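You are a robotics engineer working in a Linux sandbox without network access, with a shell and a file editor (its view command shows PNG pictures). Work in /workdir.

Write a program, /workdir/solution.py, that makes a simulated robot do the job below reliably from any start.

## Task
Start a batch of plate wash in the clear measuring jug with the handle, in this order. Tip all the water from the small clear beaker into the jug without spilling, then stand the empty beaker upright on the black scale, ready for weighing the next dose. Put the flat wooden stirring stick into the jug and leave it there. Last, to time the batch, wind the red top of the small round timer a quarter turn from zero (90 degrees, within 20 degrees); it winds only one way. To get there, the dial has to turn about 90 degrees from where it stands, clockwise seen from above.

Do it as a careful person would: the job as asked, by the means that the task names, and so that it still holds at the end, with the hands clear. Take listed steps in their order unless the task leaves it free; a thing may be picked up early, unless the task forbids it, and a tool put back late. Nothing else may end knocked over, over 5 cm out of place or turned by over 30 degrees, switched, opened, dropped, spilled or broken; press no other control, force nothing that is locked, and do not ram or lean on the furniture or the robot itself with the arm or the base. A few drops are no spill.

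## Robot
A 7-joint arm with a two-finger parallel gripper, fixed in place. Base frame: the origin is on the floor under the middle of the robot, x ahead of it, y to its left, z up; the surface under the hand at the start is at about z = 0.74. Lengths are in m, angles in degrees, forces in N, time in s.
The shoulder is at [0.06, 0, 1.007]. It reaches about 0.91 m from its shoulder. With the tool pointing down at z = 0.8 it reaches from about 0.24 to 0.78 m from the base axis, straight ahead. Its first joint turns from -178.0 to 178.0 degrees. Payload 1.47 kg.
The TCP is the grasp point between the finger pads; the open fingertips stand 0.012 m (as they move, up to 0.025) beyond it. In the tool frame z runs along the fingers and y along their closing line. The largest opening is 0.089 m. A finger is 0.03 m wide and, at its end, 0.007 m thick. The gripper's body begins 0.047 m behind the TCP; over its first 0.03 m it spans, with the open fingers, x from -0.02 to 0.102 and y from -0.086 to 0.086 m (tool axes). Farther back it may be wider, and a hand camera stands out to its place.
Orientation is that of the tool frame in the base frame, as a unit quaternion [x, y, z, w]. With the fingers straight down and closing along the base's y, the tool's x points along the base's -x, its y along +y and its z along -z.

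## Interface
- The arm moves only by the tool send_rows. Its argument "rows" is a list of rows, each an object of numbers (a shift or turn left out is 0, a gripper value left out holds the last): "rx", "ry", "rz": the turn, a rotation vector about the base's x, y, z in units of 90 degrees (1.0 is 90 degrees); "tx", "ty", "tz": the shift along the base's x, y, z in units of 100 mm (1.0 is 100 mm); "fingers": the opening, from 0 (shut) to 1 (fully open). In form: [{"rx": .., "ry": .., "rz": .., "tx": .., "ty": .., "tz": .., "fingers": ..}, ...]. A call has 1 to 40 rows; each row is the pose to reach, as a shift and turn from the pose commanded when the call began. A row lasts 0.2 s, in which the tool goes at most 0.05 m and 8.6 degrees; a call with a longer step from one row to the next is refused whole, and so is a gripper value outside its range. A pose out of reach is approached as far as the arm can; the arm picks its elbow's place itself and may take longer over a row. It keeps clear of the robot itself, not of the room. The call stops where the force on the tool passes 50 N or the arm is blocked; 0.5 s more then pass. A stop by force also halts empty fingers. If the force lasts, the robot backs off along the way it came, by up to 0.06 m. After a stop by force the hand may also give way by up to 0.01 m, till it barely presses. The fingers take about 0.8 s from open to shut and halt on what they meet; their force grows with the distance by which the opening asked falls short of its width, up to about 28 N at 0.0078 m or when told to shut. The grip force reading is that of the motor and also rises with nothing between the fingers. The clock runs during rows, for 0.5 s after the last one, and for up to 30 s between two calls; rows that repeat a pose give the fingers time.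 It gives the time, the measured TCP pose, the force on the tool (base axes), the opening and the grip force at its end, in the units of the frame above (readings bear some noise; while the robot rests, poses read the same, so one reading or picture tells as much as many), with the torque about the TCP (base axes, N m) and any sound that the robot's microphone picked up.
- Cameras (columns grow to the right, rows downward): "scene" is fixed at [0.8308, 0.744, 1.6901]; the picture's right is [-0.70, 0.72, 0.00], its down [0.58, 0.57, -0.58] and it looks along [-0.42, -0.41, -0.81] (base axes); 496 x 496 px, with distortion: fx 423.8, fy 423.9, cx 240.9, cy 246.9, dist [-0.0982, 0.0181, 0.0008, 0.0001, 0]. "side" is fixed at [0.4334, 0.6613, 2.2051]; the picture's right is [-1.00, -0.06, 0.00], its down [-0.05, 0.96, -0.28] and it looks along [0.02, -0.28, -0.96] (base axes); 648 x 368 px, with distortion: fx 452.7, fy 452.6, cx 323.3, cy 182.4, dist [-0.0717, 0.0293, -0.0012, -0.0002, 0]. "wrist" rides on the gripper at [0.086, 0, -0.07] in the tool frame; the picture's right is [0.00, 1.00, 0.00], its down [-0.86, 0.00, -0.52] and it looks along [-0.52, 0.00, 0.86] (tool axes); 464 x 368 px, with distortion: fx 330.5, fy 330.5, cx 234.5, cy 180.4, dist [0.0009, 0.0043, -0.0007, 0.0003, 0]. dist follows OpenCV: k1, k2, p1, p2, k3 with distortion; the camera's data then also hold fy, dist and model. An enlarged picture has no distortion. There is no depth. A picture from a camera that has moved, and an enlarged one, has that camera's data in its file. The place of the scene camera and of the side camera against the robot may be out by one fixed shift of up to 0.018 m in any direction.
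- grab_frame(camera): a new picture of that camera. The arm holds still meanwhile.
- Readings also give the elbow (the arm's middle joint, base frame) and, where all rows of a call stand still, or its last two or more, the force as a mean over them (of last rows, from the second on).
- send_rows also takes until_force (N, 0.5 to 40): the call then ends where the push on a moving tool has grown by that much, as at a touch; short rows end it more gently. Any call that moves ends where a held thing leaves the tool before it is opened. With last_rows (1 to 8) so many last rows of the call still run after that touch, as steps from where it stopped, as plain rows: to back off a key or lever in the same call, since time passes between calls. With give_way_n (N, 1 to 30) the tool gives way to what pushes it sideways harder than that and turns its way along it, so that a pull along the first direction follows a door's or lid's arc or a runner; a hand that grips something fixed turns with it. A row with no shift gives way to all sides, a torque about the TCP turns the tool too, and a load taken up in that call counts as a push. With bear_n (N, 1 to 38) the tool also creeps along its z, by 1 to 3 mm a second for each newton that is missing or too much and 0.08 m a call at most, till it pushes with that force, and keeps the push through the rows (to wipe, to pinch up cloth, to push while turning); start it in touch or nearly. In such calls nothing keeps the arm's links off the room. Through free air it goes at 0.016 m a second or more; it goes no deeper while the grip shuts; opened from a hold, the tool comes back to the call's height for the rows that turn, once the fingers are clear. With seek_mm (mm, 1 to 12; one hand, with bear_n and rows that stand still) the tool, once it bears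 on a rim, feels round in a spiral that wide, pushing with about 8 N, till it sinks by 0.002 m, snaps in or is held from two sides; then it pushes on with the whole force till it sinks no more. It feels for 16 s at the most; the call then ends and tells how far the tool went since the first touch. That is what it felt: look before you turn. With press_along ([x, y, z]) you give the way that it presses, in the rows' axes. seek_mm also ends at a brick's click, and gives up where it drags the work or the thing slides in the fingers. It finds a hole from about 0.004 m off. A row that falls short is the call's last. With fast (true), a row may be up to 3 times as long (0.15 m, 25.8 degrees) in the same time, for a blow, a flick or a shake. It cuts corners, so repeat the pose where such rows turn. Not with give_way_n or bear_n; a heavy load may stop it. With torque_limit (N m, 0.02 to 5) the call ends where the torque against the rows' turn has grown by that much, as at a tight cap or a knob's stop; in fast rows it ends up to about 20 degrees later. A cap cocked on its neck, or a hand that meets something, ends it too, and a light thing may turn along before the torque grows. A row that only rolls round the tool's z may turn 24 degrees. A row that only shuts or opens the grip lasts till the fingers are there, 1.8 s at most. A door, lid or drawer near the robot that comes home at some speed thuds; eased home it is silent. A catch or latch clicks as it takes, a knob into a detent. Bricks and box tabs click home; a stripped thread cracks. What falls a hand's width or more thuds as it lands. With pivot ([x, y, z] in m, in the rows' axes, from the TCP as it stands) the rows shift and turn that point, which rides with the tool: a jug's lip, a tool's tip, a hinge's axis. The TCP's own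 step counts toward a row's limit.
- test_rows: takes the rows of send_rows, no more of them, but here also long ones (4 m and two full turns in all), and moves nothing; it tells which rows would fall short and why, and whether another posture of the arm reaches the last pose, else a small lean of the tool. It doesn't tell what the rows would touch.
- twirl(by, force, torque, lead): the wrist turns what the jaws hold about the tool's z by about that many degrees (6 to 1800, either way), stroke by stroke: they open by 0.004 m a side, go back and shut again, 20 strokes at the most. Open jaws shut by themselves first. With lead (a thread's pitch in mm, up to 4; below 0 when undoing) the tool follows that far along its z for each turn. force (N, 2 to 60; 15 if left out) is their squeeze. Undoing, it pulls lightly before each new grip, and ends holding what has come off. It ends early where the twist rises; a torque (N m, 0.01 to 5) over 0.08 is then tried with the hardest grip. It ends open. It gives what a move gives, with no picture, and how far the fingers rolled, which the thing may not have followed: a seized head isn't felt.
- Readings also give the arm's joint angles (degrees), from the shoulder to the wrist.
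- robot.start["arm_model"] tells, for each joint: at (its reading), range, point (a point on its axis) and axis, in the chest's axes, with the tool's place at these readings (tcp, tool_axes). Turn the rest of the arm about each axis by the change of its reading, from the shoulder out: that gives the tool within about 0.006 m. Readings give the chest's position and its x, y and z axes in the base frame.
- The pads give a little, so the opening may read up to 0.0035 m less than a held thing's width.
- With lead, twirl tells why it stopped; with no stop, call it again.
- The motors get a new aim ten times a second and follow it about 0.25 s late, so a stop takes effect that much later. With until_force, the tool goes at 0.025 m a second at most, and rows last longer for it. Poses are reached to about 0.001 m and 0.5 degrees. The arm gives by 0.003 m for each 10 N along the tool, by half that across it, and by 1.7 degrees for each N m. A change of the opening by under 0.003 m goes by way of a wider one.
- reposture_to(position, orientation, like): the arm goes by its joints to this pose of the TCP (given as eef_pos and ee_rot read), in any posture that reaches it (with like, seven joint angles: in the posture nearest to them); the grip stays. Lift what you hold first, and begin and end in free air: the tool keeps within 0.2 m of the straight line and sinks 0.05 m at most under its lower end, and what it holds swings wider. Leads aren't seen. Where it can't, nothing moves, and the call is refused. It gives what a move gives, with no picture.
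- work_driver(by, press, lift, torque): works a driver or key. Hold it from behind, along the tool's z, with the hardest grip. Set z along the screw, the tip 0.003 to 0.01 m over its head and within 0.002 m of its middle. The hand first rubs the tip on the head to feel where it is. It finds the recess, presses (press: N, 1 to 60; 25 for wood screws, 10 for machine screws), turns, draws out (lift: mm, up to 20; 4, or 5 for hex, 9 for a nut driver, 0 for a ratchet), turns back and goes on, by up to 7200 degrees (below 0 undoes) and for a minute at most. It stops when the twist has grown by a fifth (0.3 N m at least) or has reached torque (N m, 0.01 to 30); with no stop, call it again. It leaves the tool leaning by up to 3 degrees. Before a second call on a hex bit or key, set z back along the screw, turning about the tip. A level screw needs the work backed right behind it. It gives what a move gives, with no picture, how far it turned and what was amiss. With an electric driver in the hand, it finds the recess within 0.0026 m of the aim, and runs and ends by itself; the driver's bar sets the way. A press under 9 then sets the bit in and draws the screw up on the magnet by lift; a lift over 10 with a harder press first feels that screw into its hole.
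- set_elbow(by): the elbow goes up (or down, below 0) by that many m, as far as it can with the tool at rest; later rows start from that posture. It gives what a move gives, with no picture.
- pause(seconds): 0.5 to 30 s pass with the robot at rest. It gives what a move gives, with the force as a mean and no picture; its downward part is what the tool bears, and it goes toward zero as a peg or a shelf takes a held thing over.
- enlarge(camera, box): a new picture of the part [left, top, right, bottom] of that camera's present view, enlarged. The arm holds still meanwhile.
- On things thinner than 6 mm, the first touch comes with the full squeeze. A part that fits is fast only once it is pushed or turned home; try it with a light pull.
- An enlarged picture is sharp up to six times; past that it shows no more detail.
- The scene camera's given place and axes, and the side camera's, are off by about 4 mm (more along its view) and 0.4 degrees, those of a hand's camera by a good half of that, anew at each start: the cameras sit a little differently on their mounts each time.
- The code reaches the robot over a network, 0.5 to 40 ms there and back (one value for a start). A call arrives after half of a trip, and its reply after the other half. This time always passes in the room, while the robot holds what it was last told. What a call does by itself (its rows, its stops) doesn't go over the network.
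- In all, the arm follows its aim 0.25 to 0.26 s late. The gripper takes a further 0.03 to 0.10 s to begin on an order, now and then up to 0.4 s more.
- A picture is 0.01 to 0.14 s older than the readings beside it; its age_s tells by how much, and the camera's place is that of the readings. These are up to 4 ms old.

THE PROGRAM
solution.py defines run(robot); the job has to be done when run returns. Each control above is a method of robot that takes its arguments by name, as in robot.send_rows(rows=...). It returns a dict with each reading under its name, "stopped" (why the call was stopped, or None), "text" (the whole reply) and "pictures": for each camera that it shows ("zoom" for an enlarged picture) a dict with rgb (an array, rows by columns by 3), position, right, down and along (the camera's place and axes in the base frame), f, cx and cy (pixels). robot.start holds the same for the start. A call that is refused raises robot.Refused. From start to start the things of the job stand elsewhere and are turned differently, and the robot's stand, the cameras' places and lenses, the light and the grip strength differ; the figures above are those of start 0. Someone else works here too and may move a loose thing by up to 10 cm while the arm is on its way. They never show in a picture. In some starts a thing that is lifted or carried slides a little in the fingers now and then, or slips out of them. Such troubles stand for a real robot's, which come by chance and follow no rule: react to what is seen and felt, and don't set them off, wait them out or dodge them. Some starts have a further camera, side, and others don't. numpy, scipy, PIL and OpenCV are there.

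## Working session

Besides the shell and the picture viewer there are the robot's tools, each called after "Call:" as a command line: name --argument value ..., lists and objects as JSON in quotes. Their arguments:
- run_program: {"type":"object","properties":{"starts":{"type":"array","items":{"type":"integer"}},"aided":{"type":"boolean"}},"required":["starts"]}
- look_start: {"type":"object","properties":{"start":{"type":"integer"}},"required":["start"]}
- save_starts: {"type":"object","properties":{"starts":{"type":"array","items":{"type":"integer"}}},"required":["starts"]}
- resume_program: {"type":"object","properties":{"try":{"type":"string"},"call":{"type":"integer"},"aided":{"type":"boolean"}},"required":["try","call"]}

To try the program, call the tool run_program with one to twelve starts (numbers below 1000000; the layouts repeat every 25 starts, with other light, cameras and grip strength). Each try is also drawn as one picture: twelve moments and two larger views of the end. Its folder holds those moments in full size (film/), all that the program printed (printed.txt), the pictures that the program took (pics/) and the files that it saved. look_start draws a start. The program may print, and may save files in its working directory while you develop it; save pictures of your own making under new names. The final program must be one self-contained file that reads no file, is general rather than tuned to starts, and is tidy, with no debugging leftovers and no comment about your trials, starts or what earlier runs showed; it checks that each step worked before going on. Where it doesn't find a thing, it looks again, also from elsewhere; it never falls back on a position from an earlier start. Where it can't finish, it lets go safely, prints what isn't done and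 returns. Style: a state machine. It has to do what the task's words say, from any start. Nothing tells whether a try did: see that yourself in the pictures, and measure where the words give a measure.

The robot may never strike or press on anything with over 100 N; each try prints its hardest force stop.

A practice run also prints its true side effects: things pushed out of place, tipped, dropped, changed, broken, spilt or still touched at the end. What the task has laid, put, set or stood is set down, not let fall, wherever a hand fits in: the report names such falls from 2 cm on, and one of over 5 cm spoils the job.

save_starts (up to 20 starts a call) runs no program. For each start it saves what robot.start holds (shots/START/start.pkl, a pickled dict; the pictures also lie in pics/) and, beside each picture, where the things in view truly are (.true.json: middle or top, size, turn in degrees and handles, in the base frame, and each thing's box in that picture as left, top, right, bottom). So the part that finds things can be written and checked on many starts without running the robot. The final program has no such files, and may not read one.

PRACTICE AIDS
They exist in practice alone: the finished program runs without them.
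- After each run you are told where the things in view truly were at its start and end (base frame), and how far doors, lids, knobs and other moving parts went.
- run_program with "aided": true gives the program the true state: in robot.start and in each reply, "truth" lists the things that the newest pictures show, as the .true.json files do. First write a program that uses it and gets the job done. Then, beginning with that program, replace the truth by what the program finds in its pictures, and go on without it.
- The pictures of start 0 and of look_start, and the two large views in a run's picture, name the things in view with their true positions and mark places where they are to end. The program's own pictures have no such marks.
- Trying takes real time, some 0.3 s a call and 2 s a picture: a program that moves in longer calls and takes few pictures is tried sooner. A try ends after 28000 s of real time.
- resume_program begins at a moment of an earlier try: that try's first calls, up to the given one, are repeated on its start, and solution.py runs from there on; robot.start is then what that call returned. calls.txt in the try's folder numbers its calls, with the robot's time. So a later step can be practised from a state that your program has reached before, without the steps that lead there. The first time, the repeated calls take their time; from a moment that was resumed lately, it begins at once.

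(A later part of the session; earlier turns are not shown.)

View /workdir/runs/007_start17/film.png

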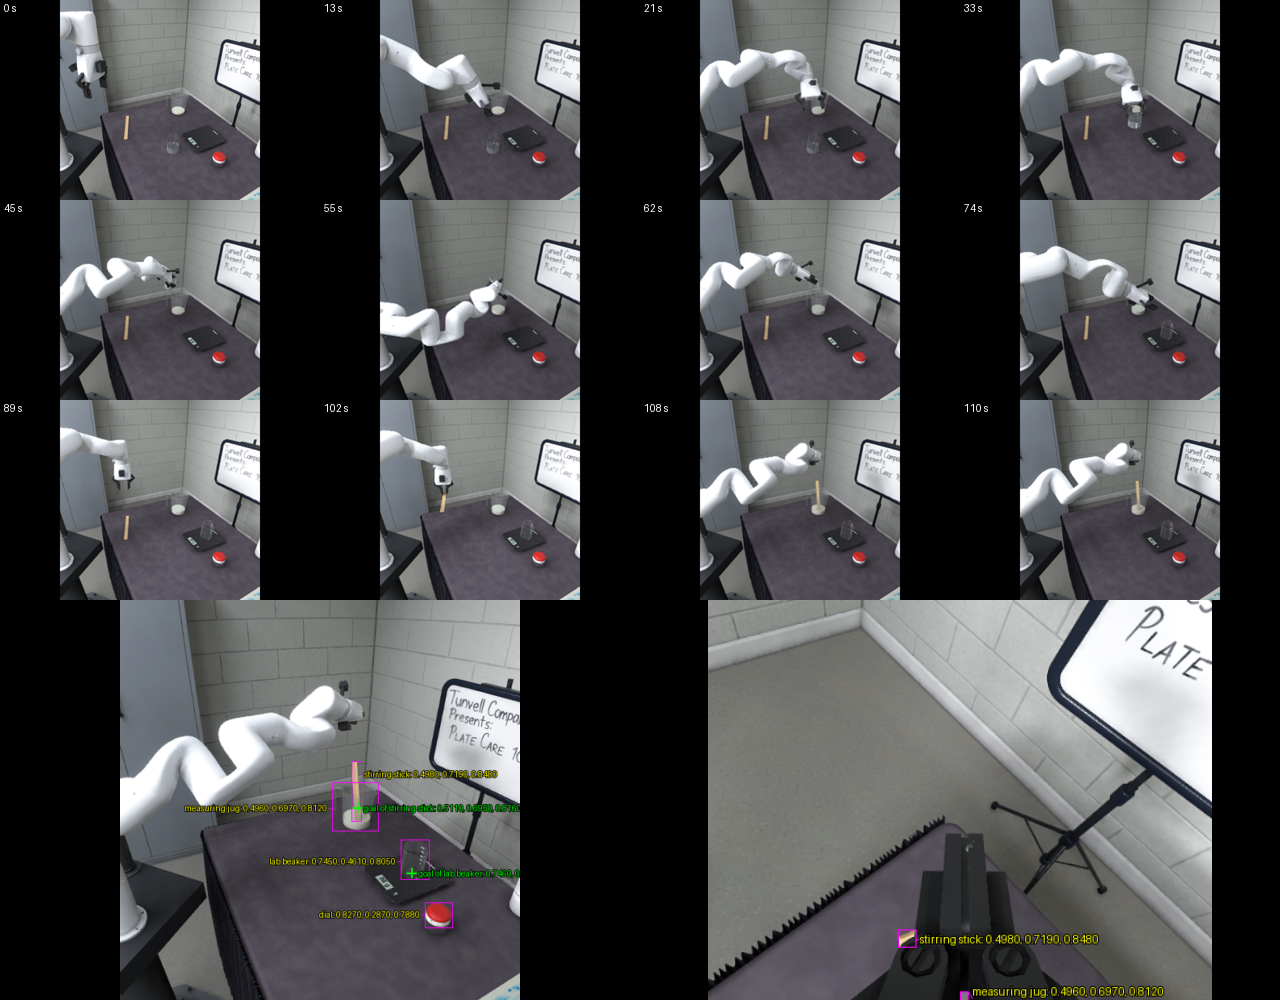

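```bash
cd /workdir && ls -la . src dev runs && cat src/00_head.py src/10_arm.py
```

```text
.:
total 80
drwxr-xr-x  8 agent agent  4096 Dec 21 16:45 .
drwxr-xr-x 22 root  root   4096 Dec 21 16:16 ..
drwxr-xr-x  2 agent agent  4096 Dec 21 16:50 dev
drwxr-xr-x  2 agent agent  4096 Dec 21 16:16 pics
drwxr-xr-x  8 agent agent  4096 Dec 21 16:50 runs
drwxr-xr-x 42 agent agent  4096 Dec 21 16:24 shots
-rw-r--r--  1 agent agent 45144 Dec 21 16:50 solution.py
drwxr-xr-x  2 agent agent  4096 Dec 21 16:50 src
drwxr-xr-x  3 agent agent  4096 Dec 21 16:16 start0

dev:
total 12740
drwxr-xr-x 2 agent agent    4096 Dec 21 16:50 .
drwxr-xr-x 8 agent agent    4096 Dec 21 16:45 ..
-rw-r--r-- 1 agent agent    2325 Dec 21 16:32 base0.py
-rw-r--r-- 1 agent agent    1157 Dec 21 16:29 gripview.py
-rw-r--r-- 1 agent agent    6623 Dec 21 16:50 job0.py
-rw-r--r-- 1 agent agent    1276 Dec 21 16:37 kin_test.py
-rw-r--r-- 1 agent agent    1267 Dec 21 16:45 lib.py
-rw-r--r-- 1 agent agent 2069644 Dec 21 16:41 m.png
-rw-r--r-- 1 agent agent 4153818 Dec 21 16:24 m1.png
-rw-r--r-- 1 agent agent 4111667 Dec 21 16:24 m2.png
-rw-r--r-- 1 agent agent 2633674 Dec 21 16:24 m3.png
-rw-r--r-- 1 agent agent    2732 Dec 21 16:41 meas.py
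-rw-r--r-- 1 agent agent     691 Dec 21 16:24 mont.py
-rw-r--r-- 1 agent agent    2132 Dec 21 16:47 o1.txt
-rw-r--r-- 1 agent agent    1898 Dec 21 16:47 o2.txt
-rw-r--r-- 1 agent agent    2058 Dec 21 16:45 plan_test.py
-rw-r--r-- 1 agent agent     370 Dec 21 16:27 show.py
-rw-r--r-- 1 agent agent    4527 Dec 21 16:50 stub_sight.py
-rw-r--r-- 1 agent agent     626 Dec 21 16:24 summ.py

runs:
total 32
drwxr-xr-x 8 agent agent 4096 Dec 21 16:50 .
drwxr-xr-x 8 agent agent 4096 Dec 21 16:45 ..
drwxr-xr-x 4 agent agent 4096 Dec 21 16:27 003_start4
drwxr-xr-x 4 agent agent 4096 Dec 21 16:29 004_start4
drwxr-xr-x 4 agent agent 4096 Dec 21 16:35 005_start4
drwxr-xr-x 4 agent agent 4096 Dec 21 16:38 006_start4
drwxr-xr-x 4 agent agent 4096 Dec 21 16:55 007_start17
drwxr-xr-x 4 agent agent 4096 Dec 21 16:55 007_start19

src:
total 52
drwxr-xr-x 2 agent agent  4096 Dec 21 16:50 .
drwxr-xr-x 8 agent agent  4096 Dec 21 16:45 ..
-rw-r--r-- 1 agent agent  4277 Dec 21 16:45 00_head.py
-rw-r--r-- 1 agent agent  9694 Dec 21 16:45 10_arm.py
-rw-r--r-- 1 agent agent 14618 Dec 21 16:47 20_plan.py
-rw-r--r-- 1 agent agent  5405 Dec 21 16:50 30_hand.py
"""Start a batch of plate wash: pour the beaker into the jug, stand it on the scale, put the stick
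into the jug and wind the timer a quarter turn.

Poses are 4 x 4 matrices in the base frame; lengths are in m and angles in degrees. Most helpers
take whole stacks of poses, so that many ways of doing a step can be rated at once.
"""
from dataclasses import dataclass

import cv2
import numpy as np
from scipy.spatial.transform import Rotation

X, Y, Z = np.eye(3)

# The robot.
FULL_OPENING = 0.089
PAD_HALF_WIDTH = 0.016
SHOULDER = np.array([0.06, 0.0, 1.007])
MAST = (-0.10, 0.18, 0.035, 2.0)            # x, y, radius, top
COLUMN = (0.06, 0.0, 0.065, 1.06)

# The things of the job. Heights count from the table.
TABLE = 0.74
BEAKER_RADIUS, BEAKER_HEIGHT = 0.0355, 0.095
JUG_RADIUS, JUG_HEIGHT = 0.06, 0.145
SCALE_HEIGHT = 0.018
STICK_LENGTH, STICK_WIDTH, STICK_THICKNESS = 0.25, 0.022, 0.005
TIMER_RADIUS, TIMER_BASE, TIMER_HEIGHT = 0.031, 0.034, 0.062
BOTTLE_RADIUS, BOTTLE_HEIGHT = 0.04, 0.27


# ---------------------------------------------------------------- geometry

def heading(angle):
    angle = np.radians(angle)
    return np.stack([np.cos(angle), np.sin(angle), np.zeros_like(angle)], -1)


def bearing(point):
    """Direction of a point as seen from the shoulder."""
    return np.degrees(np.arctan2(point[..., 1] - SHOULDER[1], point[..., 0] - SHOULDER[0]))


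def wrap(angle):
    return (angle + 180) % 360 - 180


def norm(vector):
    return np.linalg.norm(vector, axis=-1)


def shift(vector):
    vector = np.asarray(vector, float)
    pose = np.tile(np.eye(4), vector.shape[:-1] + (1, 1))
    pose[..., :3, 3] = vector
    return pose


def turn(axis, angle=1.0):
    vector = np.asarray(axis, float) * np.radians(angle)[..., None]
    pose = shift(np.zeros_like(vector))
    matrices = Rotation.from_rotvec(vector.reshape(-1, 3)).as_matrix()
    pose[..., :3, :3] = matrices.reshape(vector.shape + (3,))
    return pose


def place(pose):
    return pose[..., :3, 3]


def apply(pose, points):
    return points @ np.swapaxes(pose[..., :3, :3], -1, -2) + pose[..., None, :3, 3]


def inverse(pose):
    return np.linalg.inv(pose)


def turn_between(a, b):
    """Rotation vector, about the base's axes, that takes pose a's orientation to pose b's."""
    matrices = b[..., :3, :3] @ np.swapaxes(a[..., :3, :3], -1, -2)
    vectors = Rotation.from_matrix(matrices.reshape(-1, 3, 3)).as_rotvec(degrees=True)
    return vectors.reshape(matrices.shape[:-1])


def blend(a, b, share):
    share = np.asarray(share)[..., None]
    pose = turn(turn_between(a, b) * share) @ a
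    pose[..., :3, 3] = place(a) + (place(b) - place(a)) * share
    return pose


def line(a, b, steps):
    """Poses on the straight way from a to b, without a."""
    return blend(a[..., None, :, :], b[..., None, :, :], np.linspace(0, 1, steps + 1)[1:])


def about_shoulder(angle):
    return shift(SHOULDER) @ turn(Z, angle) @ shift(-SHOULDER)


def sweep(a, b, steps):
    """Like line, but round the robot's column."""
    start, end = np.broadcast_arrays(bearing(place(a)), bearing(place(b)))
    radial = line(about_shoulder(-start) @ a, about_shoulder(-end) @ b, steps)
    return about_shoulder(np.linspace(start, end, steps + 1, axis=-1)[..., 1:]) @ radial


def chain(*paths):
    stack = np.broadcast_shapes(*(path.shape[:-3] for path in paths))
    return np.concatenate([np.broadcast_to(p, stack + p.shape[-3:]) for p in paths], -3)


def pointing(azimuth, pitch):
    """The tool pointing towards an azimuth and down by a pitch, with its camera on top."""
    level = np.eye(4)
    level[:3, :3] = np.column_stack([Z, -Y, X])
    return turn(Z, azimuth) @ turn(Y, pitch) @ level


def combinations(*ranges):
    return [axis.ravel().astype(float) for axis in np.meshgrid(*ranges, indexing="ij")]


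def excess(value, free, limit):
    """Cost of a value: 0 up to free, 1 at limit and infinite beyond it."""
    share = np.maximum((value - free) / (limit - free), 0)
    return np.where(share <= 1, share ** 2, np.inf)


@dataclass
class Thing:
    """Where a thing stands: the middle of its foot and the direction of its own x axis."""
    foot: np.ndarray
    yaw: float = 0.0

    @property
    def pose(self):
        return shift(self.foot) @ turn(Z, self.yaw)


# ---------------------------------------------------------------- the arm and what it must avoid

def finger_reach(opening):
    """How far the fingertips stand beyond the TCP; they swing forward as they close."""
    return np.sqrt(0.055 ** 2 - (0.0355 - (FULL_OPENING - opening) / 2) ** 2) - 0.030


def hand_balls(opening):
    """The hand as balls (x, y, z, radius) in the tool frame; the fingertips come first."""
    tip, half = finger_reach(opening), opening / 2
    finger = [(x, half + 0.007, tip - back, 0.009)
              for back in (0.008, 0.024) for x in (-0.008, 0.008)]
    finger += [(0, half + 0.012, tip - 0.044, 0.016), (0, half + 0.031, 1.4 * tip - 0.083, 0.017),
               (0, 0.033, -0.068, 0.025), (0, 0.024, -0.100, 0.033), (0, 0.012, -0.135, 0.042)]
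    balls = [(x, side * y, z, r) for x, y, z, r in finger for side in (-1, 1)]
    balls += [(0, 0, -0.068, 0.025), (-0.042, 0, -0.100, 0.027), (0.093, 0, -0.082, 0.023),
              (0.060, 0, -0.108, 0.014), (0, 0, -0.175, 0.055)]
    return np.array(balls)


def beaker_balls():
    """The beaker's wall as balls, in a frame at the middle of its rim."""
    angle, depth = combinations(np.arange(0, 360, 45), np.linspace(0.006, BEAKER_HEIGHT - 0.006, 4))
    centres = heading(angle) * (BEAKER_RADIUS - 0.007) - depth[:, None] * Z
    return np.column_stack([centres, np.full(len(centres), 0.009)])


def stick_balls():
    along = np.linspace(-1, 1, 9) * (STICK_LENGTH / 2 - 0.008)
    return np.column_stack([along[:, None] * X, np.full(len(along), STICK_WIDTH / 2)])


def moved_balls(pose, balls):
    centres = apply(pose, balls[:, :3])
    return np.concatenate([centres, np.broadcast_to(balls[:, 3:], centres.shape[:-1] + (1,))], -1)


POSTS = {                                   # each thing as upright posts: x, y, radius, height
    "beaker": [(0, 0, BEAKER_RADIUS + 0.003, BEAKER_HEIGHT)],
    "jug": [(0, 0, JUG_RADIUS + 0.001, JUG_HEIGHT), (-0.05, 0, 0.026, JUG_HEIGHT),
            (0.078, 0, 0.021, JUG_HEIGHT - 0.012)],
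    "scale": [(0.02, 0, 0.1, SCALE_HEIGHT), (-0.06, 0, 0.1, SCALE_HEIGHT)],
    "stick": [(x, 0, 0.02, STICK_THICKNESS) for x in np.linspace(-0.11, 0.11, 6)],
    "leaning stick": [(0.06, 0, 0.025, 0.185), (0.09, 0, 0.025, 0.22)],
    "timer": [(0, 0, TIMER_RADIUS + 0.001, TIMER_HEIGHT)],
    "bottle": [(0, 0, BOTTLE_RADIUS + 0.015, BOTTLE_HEIGHT)],
}


def posts_of(things, without=()):
    posts = [(*apply(thing.pose, np.array([[x, y, 0]]))[0, :2], radius, thing.foot[2] + height)
             for name, thing in things.items() if name not in without
             for x, y, radius, height in POSTS[name]]
    return np.array(posts).reshape(-1, 4)


def gaps(balls, posts):
    """Gap between each ball and the nearest post, up to 0.05."""
    flat = balls.reshape(-1, 4).astype(np.float32)
    result = np.full(len(flat), 0.05, np.float32)
    bottom = flat[:, 2] - flat[:, 3]
    for x, y, radius, top in posts:
        low = np.flatnonzero(bottom < top + 0.05)
        ball = flat[low]
        beside, above = np.hypot(ball[:, 0] - x, ball[:, 1] - y) - radius, ball[:, 2] - top
        gap = np.where((beside > 0) & (above > 0), np.hypot(beside, above), np.maximum(beside, above))
        result[low] = np.minimum(result[low], gap - ball[:, 3])
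    return result.reshape(balls.shape[:-1])


class Kinematics:
    """Foretells the arm's postures: like the robot, it moves the joints as little as it can."""

    def __init__(self, start):
        model = start["arm_model"]
        chest = shift(start["chest position"])
        chest[:3, :3] = np.transpose(start["chest axes"])
        axes = np.array(model["axis"]) @ chest[:3, :3].T
        self.axes = axes / norm(axes)[:, None]
        self.points = apply(chest, np.array(model["point"]))
        self.zero = np.array(model["at"])
        self.low, self.high = np.transpose(model["range"])
        self.tool = shift(model["tcp"])
        self.tool[:3, :3] = Rotation.from_matrix(np.transpose(model["tool_axes"])).as_matrix()
        self.tool = chest @ self.tool
        self.cross = np.cross(np.eye(3), self.axes[:, None])

    def forward(self, joints):
        """The tool's pose, and a point on each joint's axis with that axis."""
        angles = np.radians(joints - self.zero)[..., None, None]
        turns = np.eye(3) + np.sin(angles) * self.cross + (1 - np.cos(angles)) * (self.cross @ self.cross)
        rotation, points, axes = turns[..., 0, :, :], [], []
        point = np.broadcast_to(self.points[0], joints.shape[:-1] + (3,))
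        links = np.diff(np.vstack([self.points, place(self.tool)]), axis=0)
        for i in range(7):
            if i:
                rotation = rotation @ turns[..., i, :, :]
            points.append(point)
            axes.append(rotation @ self.axes[i])
            point = point + rotation @ links[i]
        pose = shift(point)
        pose[..., :3, :3] = rotation @ self.tool[:3, :3]
        return pose, np.stack(points, -2), np.stack(axes, -2)

    def solve(self, joints, goal, rounds, free=np.ones(7)):
        """Joints near the given ones that reach the goal, and the miss before the last round."""
        for _ in range(rounds):
            pose, points, axes = self.forward(joints)
            twist = np.cross(pose[..., :3, :3], goal[..., :3, :3], axis=-2).sum(-1) / 2
            error = np.concatenate([place(goal) - place(pose), twist], -1)
            rates = np.concatenate([np.cross(axes, place(pose)[..., None, :] - points), axes], -1)
            rates = rates * free[:, None]
            square = np.swapaxes(rates, -1, -2) @ rates + 1e-5 * np.eye(6)
            step = np.degrees(rates @ np.linalg.solve(square, error[..., None]))[..., 0]
            joints = joints + step / np.maximum(np.abs(step).max(-1, keepdims=True) / 25, 1)
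        facing = np.sum(pose[..., :3, :3] * goal[..., :3, :3], (-1, -2)) > 2
        return joints, np.where(facing, norm(error[..., :3]) + 0.1 * norm(error[..., 3:]), 1.0)

    def postures(self, goals):
        """Elbow-up postures that reach the goals, each with the index of its goal."""
        seeds = np.array([(-swing / 2, 10, swing, 100, roll, bend, 0.0) for swing in (0, -45, 45)
                          for roll, bend in ((0, 60), (0, -40), (90, 60), (-90, 60))])
        index, seed = (a.astype(int) for a in combinations(range(len(goals)), range(len(seeds))))
        joints, goals = seeds[seed], goals[index]
        joints[:, 0] += bearing(place(goals))
        seen = inverse(self.forward(joints)[0]) @ goals
        joints[:, 6] = np.degrees(np.arctan2(seen[:, 1, 0] - seen[:, 0, 1], seen[:, 0, 0] + seen[:, 1, 1]))
        joints, miss = self.solve(joints, goals, 20, free=np.array([1.0, 1, 0, 1, 1, 1, 1]))
        joints = wrap(joints)
        good = np.flatnonzero((miss < 1e-4) & np.isfinite(self.strain(joints)))
        keys = np.column_stack([index[good], np.round(joints[good] / 5)])
        good = good[np.unique(keys, axis=0, return_index=True)[1]]
        return joints[good], index[good]

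    def track(self, joints, path):
        """The postures along each path, from the given start."""
        joints = np.broadcast_to(joints, path.shape[:-3] + (7,))
        trail, worst = [joints], 0.0
        for step in range(path.shape[-3]):
            joints, miss = self.solve(joints, path[..., step, :, :], 3)
            trail.append(joints)
            worst = np.maximum(worst, miss)
        return np.stack(trail, -2), worst

    def strain(self, joints):
        """Cost of coming near a joint's stop, a straight or folded elbow or a lowered shoulder."""
        margin = np.minimum(joints - self.low, self.high - joints).min(-1)
        return (excess(margin, 30, 5) + excess(joints[..., 3], 60, 33) + excess(joints[..., 3], 140, 165)
                + excess(np.abs(joints[..., 1]), 70, 110))

    def arm_balls(self, joints):
        """The arm from the elbow to the wrist as balls; the three round the wrist come last."""
        pose, points, _ = self.forward(joints)
        elbow, wrist = points[..., 3, :], points[..., 5, :]
        centres = [elbow + share * (wrist - elbow) for share in (0, 0.25, 0.5, 0.75, 1)]
        centres += [place(pose) - back * pose[..., :3, 2] for back in (0.225, 0.275)]
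        radii = np.array([0.08, 0.08, 0.07, 0.07, 0.07, 0.048, 0.048])
        centres = np.stack(centres, -2)
        return np.concatenate([centres, np.broadcast_to(radii[:, None], centres.shape[:-1] + (1,))], -1)

    def arm_cost(self, trail, posts):
        balls = self.arm_balls(trail)
        gap = np.minimum(gaps(balls, np.vstack([posts, MAST])), balls[..., 2] - balls[..., 3] - TABLE)
        gap = np.minimum(gap.min((-1, -2)), gaps(balls[..., -3:, :], [COLUMN]).min((-1, -2)))
        return self.strain(trail).max(-1) + excess(gap, 0.045, 0.008)

    def rate(self, joints, path, posts):
        """What it costs the arm to follow each path, and the posture in which it ends."""
        trail, miss = self.track(joints, path)
        jump = np.abs(np.diff(trail, axis=-2)).max((-1, -2))
        cost = excess(miss, 0.001, 0.002) + excess(jump, 10, 28) + self.arm_cost(trail[..., 1:, :], posts)
        return cost, trail[..., -1, :]


def hand_cost(path, opening, posts, load=None):
    """Cost of the hand, and of what it holds, passing near the posts or the table."""
    balls = moved_balls(path, hand_balls(opening))
    gap = gaps(balls, np.vstack([posts, MAST, COLUMN])).min((-1, -2))
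    gap = np.minimum(gap, (balls[..., 8:, 2] - balls[..., 8:, 3]).min((-1, -2)) - TABLE)
    if load is not None:
        gap = np.minimum(gap, gaps(moved_balls(path, load), np.vstack([posts, COLUMN])).min((-1, -2)))
    return excess(gap, 0.025, 0.005)
```

```bash
cd /workdir && cat src/20_plan.py src/30_hand.py
```

```text
# ---------------------------------------------------------------- planning

CARRY_HEIGHT = TABLE + JUG_HEIGHT + 0.035   # of the beaker's foot
FULL_TILT = 112
TILTS = np.arange(0, FULL_TILT + 1, 8)
STICK_OPENING = 0.05
STICK_STUB = 0.036                          # from the grip to the stick's near end
STICK_LEAN = 30


@dataclass
class Plan:
    """One way of doing a step: the posture it begins in, its poses and its cost."""
    cost: float
    joints: np.ndarray
    poses: dict


def best_of(cost, joints, **poses):
    if not np.isfinite(cost).any():
        return None
    i = np.argmin(cost)
    return Plan(cost[i], joints[i], {name: value[i] for name, value in poses.items()})


def cheapest(cost, count, groups=None):
    """Indices of the lowest finite costs, at most count in each group."""
    order = np.argsort(cost)
    order = order[np.isfinite(cost[order])]
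    if groups is None:
        return order[:count]
    kept = [order[groups[order] == group][:count] for group in np.unique(groups)]
    return np.concatenate(kept) if kept else order


def raised(pose, height):
    """The pose lifted to a height, and drawn in as far as a stretched arm needs that."""
    here = place(pose)
    inward = 0.4 * np.maximum(norm((here - SHOULDER)[..., :2]) - 0.62, 0)
    return shift((height - here[..., 2:]) * Z - inward[..., None] * heading(bearing(here))) @ pose


def backed(pose, back, up):
    return shift(up * Z) @ pose @ shift(-back * Z)


def beaker_grip(pitch):
    """The tool's pose in an upright frame at the middle of the beaker's rim."""
    return shift([-0.007, 0, -0.026]) @ pointing(0 * pitch, pitch)


def pour_path(grip, side, facing, jug):
    """Poses that tip the beaker about its lip, as low over the jug as the hand allows.

    The beaker tips towards `side` of its own frame, which is the azimuth `facing` in the room;
    the lip stays a little short of the jug's middle, and on the near side of a far jug.
    """
    lip = shift(-BEAKER_RADIUS * X) @ turn(Z, -side)
    tipped = turn(Y, TILTS) @ lip[:, None]
    balls = np.concatenate([moved_balls(tipped @ grip[:, None], hand_balls(2 * BEAKER_RADIUS)),
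                            moved_balls(tipped, beaker_balls())], -2)
    inward = np.clip(0.3 * (norm((jug.foot - SHOULDER)[:2]) - 0.8), 0, 0.024) * heading(bearing(jug.foot))
    frame = shift(jug.foot + JUG_HEIGHT * Z - inward) @ turn(Z, facing) @ shift(-0.012 * X)
    height = np.full(tipped.shape[:2], 0.02)
    for x, y, radius, top in posts_of({"jug": jug}):
        post = apply(inverse(frame), np.array([[x, y, top]]))[:, None]
        beside = np.maximum(norm((balls[..., :3] - post)[..., :2]) - radius, 0)
        reach = balls[..., 3] + 0.016
        rise = post[..., 2] + np.sqrt(np.maximum(reach ** 2 - beside ** 2, 0)) - balls[..., 2]
        height = np.maximum(height, np.where(beside < reach, rise, 0).max(-1))
    height[:, 0] = np.maximum(height[:, 0], CARRY_HEIGHT + BEAKER_HEIGHT - TABLE - JUG_HEIGHT)
    for _ in range(3):
        height[:, 1:] = np.maximum(height[:, 1:], height[:, :-1] - 0.012)
        height[:, :-1] = np.maximum(height[:, :-1], height[:, 1:] - 0.012)
    return frame[:, None] @ shift(height[..., None] * Z) @ tipped @ grip[:, None], height


class Planner:
    """Rates many ways of doing each step and picks the one with the most room to spare."""

    def __init__(self, kinematics, things):
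        self.kinematics, self.things = kinematics, things

    def posts(self, *without):
        return posts_of(self.things, without)

    def onward(self, joints, path, cost, posts, count, groups=None):
        """Adds the arm's cost to the most promising paths; the others are given up."""
        chosen = cheapest(cost, count, groups)
        total, end = np.full(len(cost), np.inf), np.array(np.broadcast_to(joints, (len(cost), 7)))
        if len(chosen):
            total[chosen], end[chosen] = self.kinematics.rate(end[chosen], path[chosen], posts)
        return total + cost, end

    def entries(self, path, cost, posts):
        """Postures from which to follow each path: costs, first and last postures, path indices."""
        usable = np.flatnonzero(np.isfinite(cost))
        if not len(usable):
            return np.zeros(0), np.zeros((0, 7)), np.zeros((0, 7)), usable
        joints, index = self.kinematics.postures(path[usable, 0])
        index = usable[index]
        habit = 0.15 * np.abs(joints[:, 2]) / 45 + 0.3 * (joints[:, 4] / 135) ** 2
        cost, end = self.onward(joints, path[index], cost[index] + habit, posts, 3000)
        return cost, joints, end, index

    def view(self, target, distance, joints, avoid=None):
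        """A posture in which the hand camera looks at a point from as far overhead as it can."""
        middle = bearing(target)
        azimuth, pitch = combinations(middle + np.arange(-60, 61, 20), [62, 52, 42, 32, 22])
        camera = shift([0.086, 0, -0.07]) @ turn(Y, -28.0)
        pose = shift(target) @ pointing(azimuth, pitch + 28) @ shift(-distance * Z) @ inverse(camera)
        cost = hand_cost(pose[:, None], FULL_OPENING, self.posts())
        cost += (62 - pitch) / 30 + np.abs(azimuth - middle) / 200
        if avoid is not None:
            cost += 3.0 * (norm(turn_between(avoid, pose)) < 35)
        cost, entry, _, index = self.entries(pose[:, None], cost, self.posts())
        return best_of(cost + np.abs(entry - joints).max(-1) / 400, entry, pose=pose[index])

    def take_beaker(self):
        """A grip on the beaker from which it can also be poured and stood on the scale."""
        beaker = self.things["beaker"]
        azimuth, pitch = combinations(bearing(beaker.foot) + np.arange(-120, 121, 15), [20, 30, 40, 50])
        grip = beaker_grip(pitch)
        grasp = shift(beaker.foot + BEAKER_HEIGHT * Z) @ turn(Z, azimuth) @ grip
        near = backed(grasp, 0.04, 0.03)
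        hover = raised(near, TABLE + 0.26)
        lifted = shift((CARRY_HEIGHT - beaker.foot[2]) * Z) @ grasp
        path = chain(hover[:, None], line(hover, near, 5), line(near, grasp, 2), line(grasp, lifted, 6))
        posts = self.posts("beaker")
        cost = hand_cost(path, FULL_OPENING, posts) + np.abs(pitch - 35) / 50
        cost, entry, joints, index = self.entries(path, cost, posts)
        spout = wrap(beaker.yaw + 180 - azimuth[index])
        kept = cheapest(cost, 1, index * 2 + (entry[:, 5] > 0))
        kept = kept[cheapest((cost + 0.3 * (np.abs(spout) > 75))[kept], 7, pitch[index[kept]])]
        if not len(kept):
            return None
        held = index[kept]
        pours = self.pours(joints[kept], lifted[held], grip[held], spout[kept], 100)
        pour_cost, pour_joints, pour, which = pours
        pour_cost = pour_cost + cost[kept][which]
        best = cheapest(pour_cost, 2, which)
        best = best[cheapest(pour_cost[best], 24)]
        if not len(best):
            return None
        stand_cost, _, origin = self.stands(pour_joints[best], pour[best, 0], grip[held[which[best]]])
        row = kept[which[best][origin]]
        return best_of(stand_cost + pour_cost[best][origin], entry[row],
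                       hover=hover[index[row]], near=near[index[row]], grasp=grasp[index[row]])

    def pours(self, joints, start, grip, spout, count):
        """Ways to carry the beaker to the jug, tip it and right it, for each of several holds."""
        jug, posts = self.things["jug"], self.posts("beaker", "jug")
        which, offset, side = combinations(range(len(start)), np.arange(-120, 121, 15),
                                           [-90, -75, -60, -40, -20, 0, 20, 40, 60, 75, 90])
        which = which.astype(int)
        facing = bearing(jug.foot) + offset + side
        pour, height = pour_path(grip[which], side, facing, jug)
        wrist = place(pour) - 0.247 * pour[..., :3, 2]
        cost = (excess(norm(wrist - SHOULDER).max(-1), 0.62, 0.73) / 2
                + excess(wrist[..., 2].min(-1), TABLE + 0.25, TABLE + 0.1) / 2
                + excess(np.abs(side), 40, 95) + 8 * height[:, TILTS >= 56].mean(-1)
                + 0.6 * np.minimum(np.abs(wrap(side - spout[which])) / 45, 1))
        chosen = cheapest(cost, count, which)
        which, pour, cost = which[chosen], pour[chosen], cost[chosen]
        path = chain(sweep(start[which], pour[:, 0], 16), pour[:, 1:], pour[:, -3::-2])
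        cost = cost + hand_cost(path[:, ::2], 2 * BEAKER_RADIUS, posts)
        cost, end = self.onward(joints[which], path, cost, self.posts("beaker"), len(cost))
        return cost, end, pour, which

    def stands(self, joints, start, grip, foot=None):
        """Ways to carry the beaker to the middle of the scale's pan and leave it there."""
        foot = self.things["scale"].foot + SCALE_HEIGHT * Z if foot is None else foot
        which, offset = combinations(range(len(start)), np.arange(-100, 101, 12.5))
        which, posts = which.astype(int), self.posts("beaker")
        down = shift(foot + BEAKER_HEIGHT * Z) @ turn(Z, bearing(foot) + offset) @ grip[which]
        low, away = shift(0.05 * Z) @ down, backed(down, 0.05, 0.03)
        above, clear = raised(down, place(down)[:, 2:] + CARRY_HEIGHT - foot[2]), raised(away, TABLE + 0.26)
        path = chain(sweep(start[which], above, 16), line(above, low, 4), line(low, down, 2),
                     line(down, away, 2), line(away, clear, 4))
        cost = hand_cost(path[:, 15:], FULL_OPENING, posts) + np.abs(offset) / 400
        rim = path[:, 15:21] @ inverse(grip[which])[:, None]
        cost += excess(gaps(moved_balls(rim, beaker_balls()), self.posts("beaker", "scale")).min((-1, -2)),
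                       0.02, 0.0)
        cost, _ = self.onward(joints[which], path, cost, posts, len(cost))
        return cost, dict(above=above, low=low, down=down), which

    def pour(self, joints, start, grip, spout):
        """How to pour the held beaker, such that the scale can be reached afterwards."""
        cost, end, pour, _ = self.pours(joints[None], start[None], grip[None], np.array([spout]), 200)
        best = cheapest(cost, 12)
        if not len(best):
            return None
        stand_cost, _, which = self.stands(end[best], pour[best, 0], np.tile(grip, (len(best), 1, 1)))
        row = best[which]
        return best_of(cost[row] + np.minimum(stand_cost, 20), end[row], pour=pour[row])

    def stand(self, joints, start, grip, foot=None):
        cost, poses, _ = self.stands(joints[None], start[None], grip[None], foot)
        return best_of(cost, np.tile(joints, (len(cost), 1)), **poses)

    def take_stick(self):
        """A grip across the stick near one end, with which it can also be leant in the jug."""
        stick, posts = self.things["stick"], self.posts("stick")
        end, flip, pitch = combinations([0, 180], [0, 180], [90, 75, 60, 45])
        corner = np.column_stack([PAD_HALF_WIDTH * (pitch < 90), 0 * pitch,
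                                  np.full(len(pitch), -finger_reach(STICK_WIDTH))])
        grip = (shift([STICK_LENGTH / 2 - STICK_STUB, 0, 0]) @ pointing(flip, pitch) @ shift(corner))
        grasp = stick.pose @ turn(Z, end) @ grip
        near, lifted = backed(grasp, 0.02, 0.04), shift(0.2 * Z) @ grasp
        hover = raised(near, TABLE + 0.26)
        path = chain(hover[:, None], line(hover, near, 6), line(near, grasp, 2), line(grasp, lifted, 6))
        cost = hand_cost(path, STICK_OPENING, posts) + (90 - pitch) / 25 + 0.3 * (flip > 0)
        cost, entry, _, index = self.entries(path, cost, posts)
        for kind in range(len(pitch) // 2):
            alike = index % (len(pitch) // 2) == kind
            if np.isfinite(cost[alike]).any():
                cost[alike] += np.min(self.leans(grip[kind])[0], initial=np.inf)
        return best_of(cost, entry, hover=hover[index], near=near[index], grasp=grasp[index])

    def leans(self, grip):
        """Ways to lower the stick, its -x end first, into the jug till it nearly rests on the rim."""
        jug, posts = self.things["jug"], self.posts("stick")
        azimuth, roll = combinations(bearing(jug.foot) + np.arange(0, 360, 20), np.arange(0, 360, 30))
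        hang = turn(Y, STICK_LEAN - 90.0) @ turn(X, roll) @ shift(STICK_LENGTH / 2 * X) @ grip
        above, inside, down = (shift(jug.foot) @ turn(Z, azimuth) @ shift(tip) @ hang for tip in
                               ([-0.015, 0, JUG_HEIGHT + 0.04], [-0.02, 0, 0.07], [-0.03, 0, 0.005]))
        away = backed(down, 0.05, 0.01)
        clear = raised(away, TABLE + 0.32)
        path = chain(above[:, None], line(above, inside, 4), line(inside, down, 3),
                     line(down, away, 2), line(away, clear, 3))
        cost = (hand_cost(path, STICK_OPENING, posts) + 0.7 * np.abs(np.sin(np.radians(roll)))
                + 0.4 * (np.abs(wrap(roll)) > 90) + 0.3 * (np.abs(wrap(azimuth - jug.yaw - 180)) < 35))
        cost, entry, _, index = self.entries(path, cost, posts)
        poses = dict(above=above, inside=inside, down=down, azimuth=azimuth, roll=roll)
        return cost, entry, {name: value[index] for name, value in poses.items()}

    def lean(self, joints, grip):
        cost, entry, poses = self.leans(grip)
        return best_of(cost + np.abs(entry - joints).max(-1) / 400, entry, **poses)

    def wind(self, angle):
        """A grip on the timer's top that can turn it by that angle, or by an even part of it."""
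        timer, posts = self.things["timer"], self.posts("timer")
        offset, pitch, parts = combinations(np.arange(-120, 121, 15), [90, 75, 60, 50, 40], [1, 2])
        stroke = angle / parts
        ahead = np.interp(pitch, [45, 65, 80, 90], [0.001, 0.006, 0.012, PAD_HALF_WIDTH])
        grip = (shift(-ahead[:, None] * X) @ pointing(0 * pitch, pitch)
                @ shift([PAD_HALF_WIDTH, 0, -finger_reach(2 * TIMER_RADIUS)]))
        start = bearing(timer.foot) + offset + stroke / 2
        azimuth = start[:, None] - stroke[:, None] * np.linspace(0, 1, 13)
        turning = shift(timer.foot + (TIMER_BASE + 0.003) * Z) @ turn(Z, azimuth) @ grip[:, None]
        near, away = (backed(turning[:, i], 0.035, 0.02) for i in (0, -1))
        hover, clear = (raised(pose, TABLE + 0.28) for pose in (near, away))
        path = chain(hover[:, None], line(hover, near, 6), turning, line(turning[:, -1], away, 2),
                     line(away, clear, 6))
        cost = hand_cost(path, FULL_OPENING, posts) + (90 - pitch) / 40 + 1.2 * (parts - 1) + np.abs(offset) / 300
        cost, entry, _, index = self.entries(path, cost, posts)
        return best_of(cost, entry, hover=hover[index], near=near[index], grasp=turning[index, 0],
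                       stroke=stroke[index])


# ---------------------------------------------------------------- moving

class Trouble(Exception):
    """A step did not work; the message says what was seen or felt."""


class Hand:
    """Moves the tool and keeps the newest readings."""

    def __init__(self, robot):
        self.robot = robot
        self.kinematics = Kinematics(robot.start)
        self.note(robot.start)

    def note(self, reply, aim=None):
        self.reply = reply
        self.joints = np.array(reply["joint angles"], float)
        self.opening = reply["grip_width"]
        self.pose = shift(reply["eef_pos"])
        self.pose[:3, :3] = Rotation.from_quat(reply["ee_rot"]).as_matrix()
        self.aim = aim if aim is not None and self.is_at(aim) else self.pose

    def is_at(self, pose):
        return norm(place(pose) - place(self.pose)) < 0.005 and norm(turn_between(pose, self.pose)) < 2.5

    def rows(self, poses):
        values = np.column_stack([(place(poses) - place(self.aim)) * 10, turn_between(self.aim, poses) / 90])
        return [dict(zip(("tx", "ty", "tz", "rx", "ry", "rz"), row)) for row in values.tolist()]

    def follow(self, path, speed=0.15, spin=30.0, **options):
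        """Goes through the poses with a soft start and stop; tells whether it got to the end."""
        path = chain(self.aim[None], path)
        rows = np.maximum(norm(np.diff(place(path), axis=0)) / speed,
                          norm(turn_between(path[:-1], path[1:])) / spin) / 0.2
        marks = np.concatenate([[0], np.cumsum(rows + 1e-6)])
        calls = int(np.ceil(marks[-1] / 36))
        for call in range(calls):
            count = int(np.ceil(marks[-1] / calls)) + 2
            pace = np.minimum(np.minimum(np.arange(1, count + 1), np.arange(count, 0, -1)), 3)
            along = (call + np.cumsum(pace) / pace.sum()) * marks[-1] / calls
            at = np.interp(along, marks, np.arange(len(path)))
            before = np.minimum(at.astype(int), len(path) - 2)
            poses = blend(path[before], path[before + 1], at - before)
            reply = self.robot.send_rows(rows=self.rows(poses), **options)
            self.note(reply, None if reply["stopped"] else poses[-1])
            if reply["stopped"] or not self.is_at(poses[-1]):
                return False
        return True

    def go(self, *poses, **options):
        """Like follow, for moves that have to get to their end."""
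        path = chain(*(np.reshape(pose, (-1, 4, 4)) for pose in poses))
        if not self.follow(path, **options):
            raise Trouble(f"a move ended early ({self.reply['stopped']})")

    def lower(self, depth, force):
        """Sinks till it touches something; tells whether it did."""
        arrived = self.follow((shift(-depth * Z) @ self.aim)[None], speed=0.012, until_force=force)
        return not arrived

    def fingers(self, opening):
        self.note(self.robot.send_rows(rows=[{"fingers": opening / FULL_OPENING}]), self.aim)

    def holds(self, width):
        return abs(self.opening - width) < 0.006 and self.reply["gripper_force"] > 8

    def weight(self, seconds=2.0):
        self.note(self.robot.pause(seconds=seconds), self.aim)
        return -self.reply["mean force"][2]

    def travel(self, goal, posts, load=None):
        """Goes by the joints to a posture, by way of a high one where things stand between."""
        def high(joints):
            return np.array([bearing(place(self.kinematics.forward(joints)[0])), 0, 0, 90, 0, 70, joints[6]])

        def cost(trail):
            poses = self.kinematics.forward(trail)[0][3:-3]
            return (hand_cost(poses, self.opening, posts, load) + len(trail) / 60
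                    + np.minimum(self.kinematics.arm_cost(trail[3:-3], posts), 10))

        start = self.joints
        ways = [[], [(high(start) + high(goal)) / 2], [high(start)], [high(goal)], [high(start), high(goal)]]
        trails = [np.vstack([np.linspace(a, b, 21) for a, b in zip([start] + way, way + [goal])])
                  for way in ways]
        costs = np.array([cost(trail) for trail in trails])
        for trail in [trails[i] for i in cheapest(costs, 5)] or trails[-1:]:
            try:
                for leg in trail.reshape(-1, 21, 7):
                    self.reposture(leg)
                return
            except self.robot.Refused:
                if norm(self.joints - start) > 1:
                    break
        raise Trouble("the arm found no way to its next posture")

    def reposture(self, trail):
        """Follows a straight line of postures, in parts where the tool would swing wide."""
        poses = self.kinematics.forward(trail)[0]
        places = place(poses)
        swing = norm(places - np.linspace(places[0], places[-1], len(trail))).max()
        if len(trail) > 3 and (swing > 0.1 or places[:, 2].min() < places[[0, -1], 2].min() - 0.03):
            self.reposture(trail[:len(trail) // 2 + 1])
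            self.reposture(trail[len(trail) // 2:])
        elif np.abs(trail[-1] - self.joints).max() > 0.3:
            quaternion = Rotation.from_matrix(poses[-1, :3, :3]).as_quat()
            self.note(self.robot.reposture_to(position=places[-1].tolist(), orientation=quaternion.tolist(),
                                              like=trail[-1].tolist()), poses[-1])
            if self.reply["stopped"]:
                raise Trouble(f"a move ended early ({self.reply['stopped']})")
```

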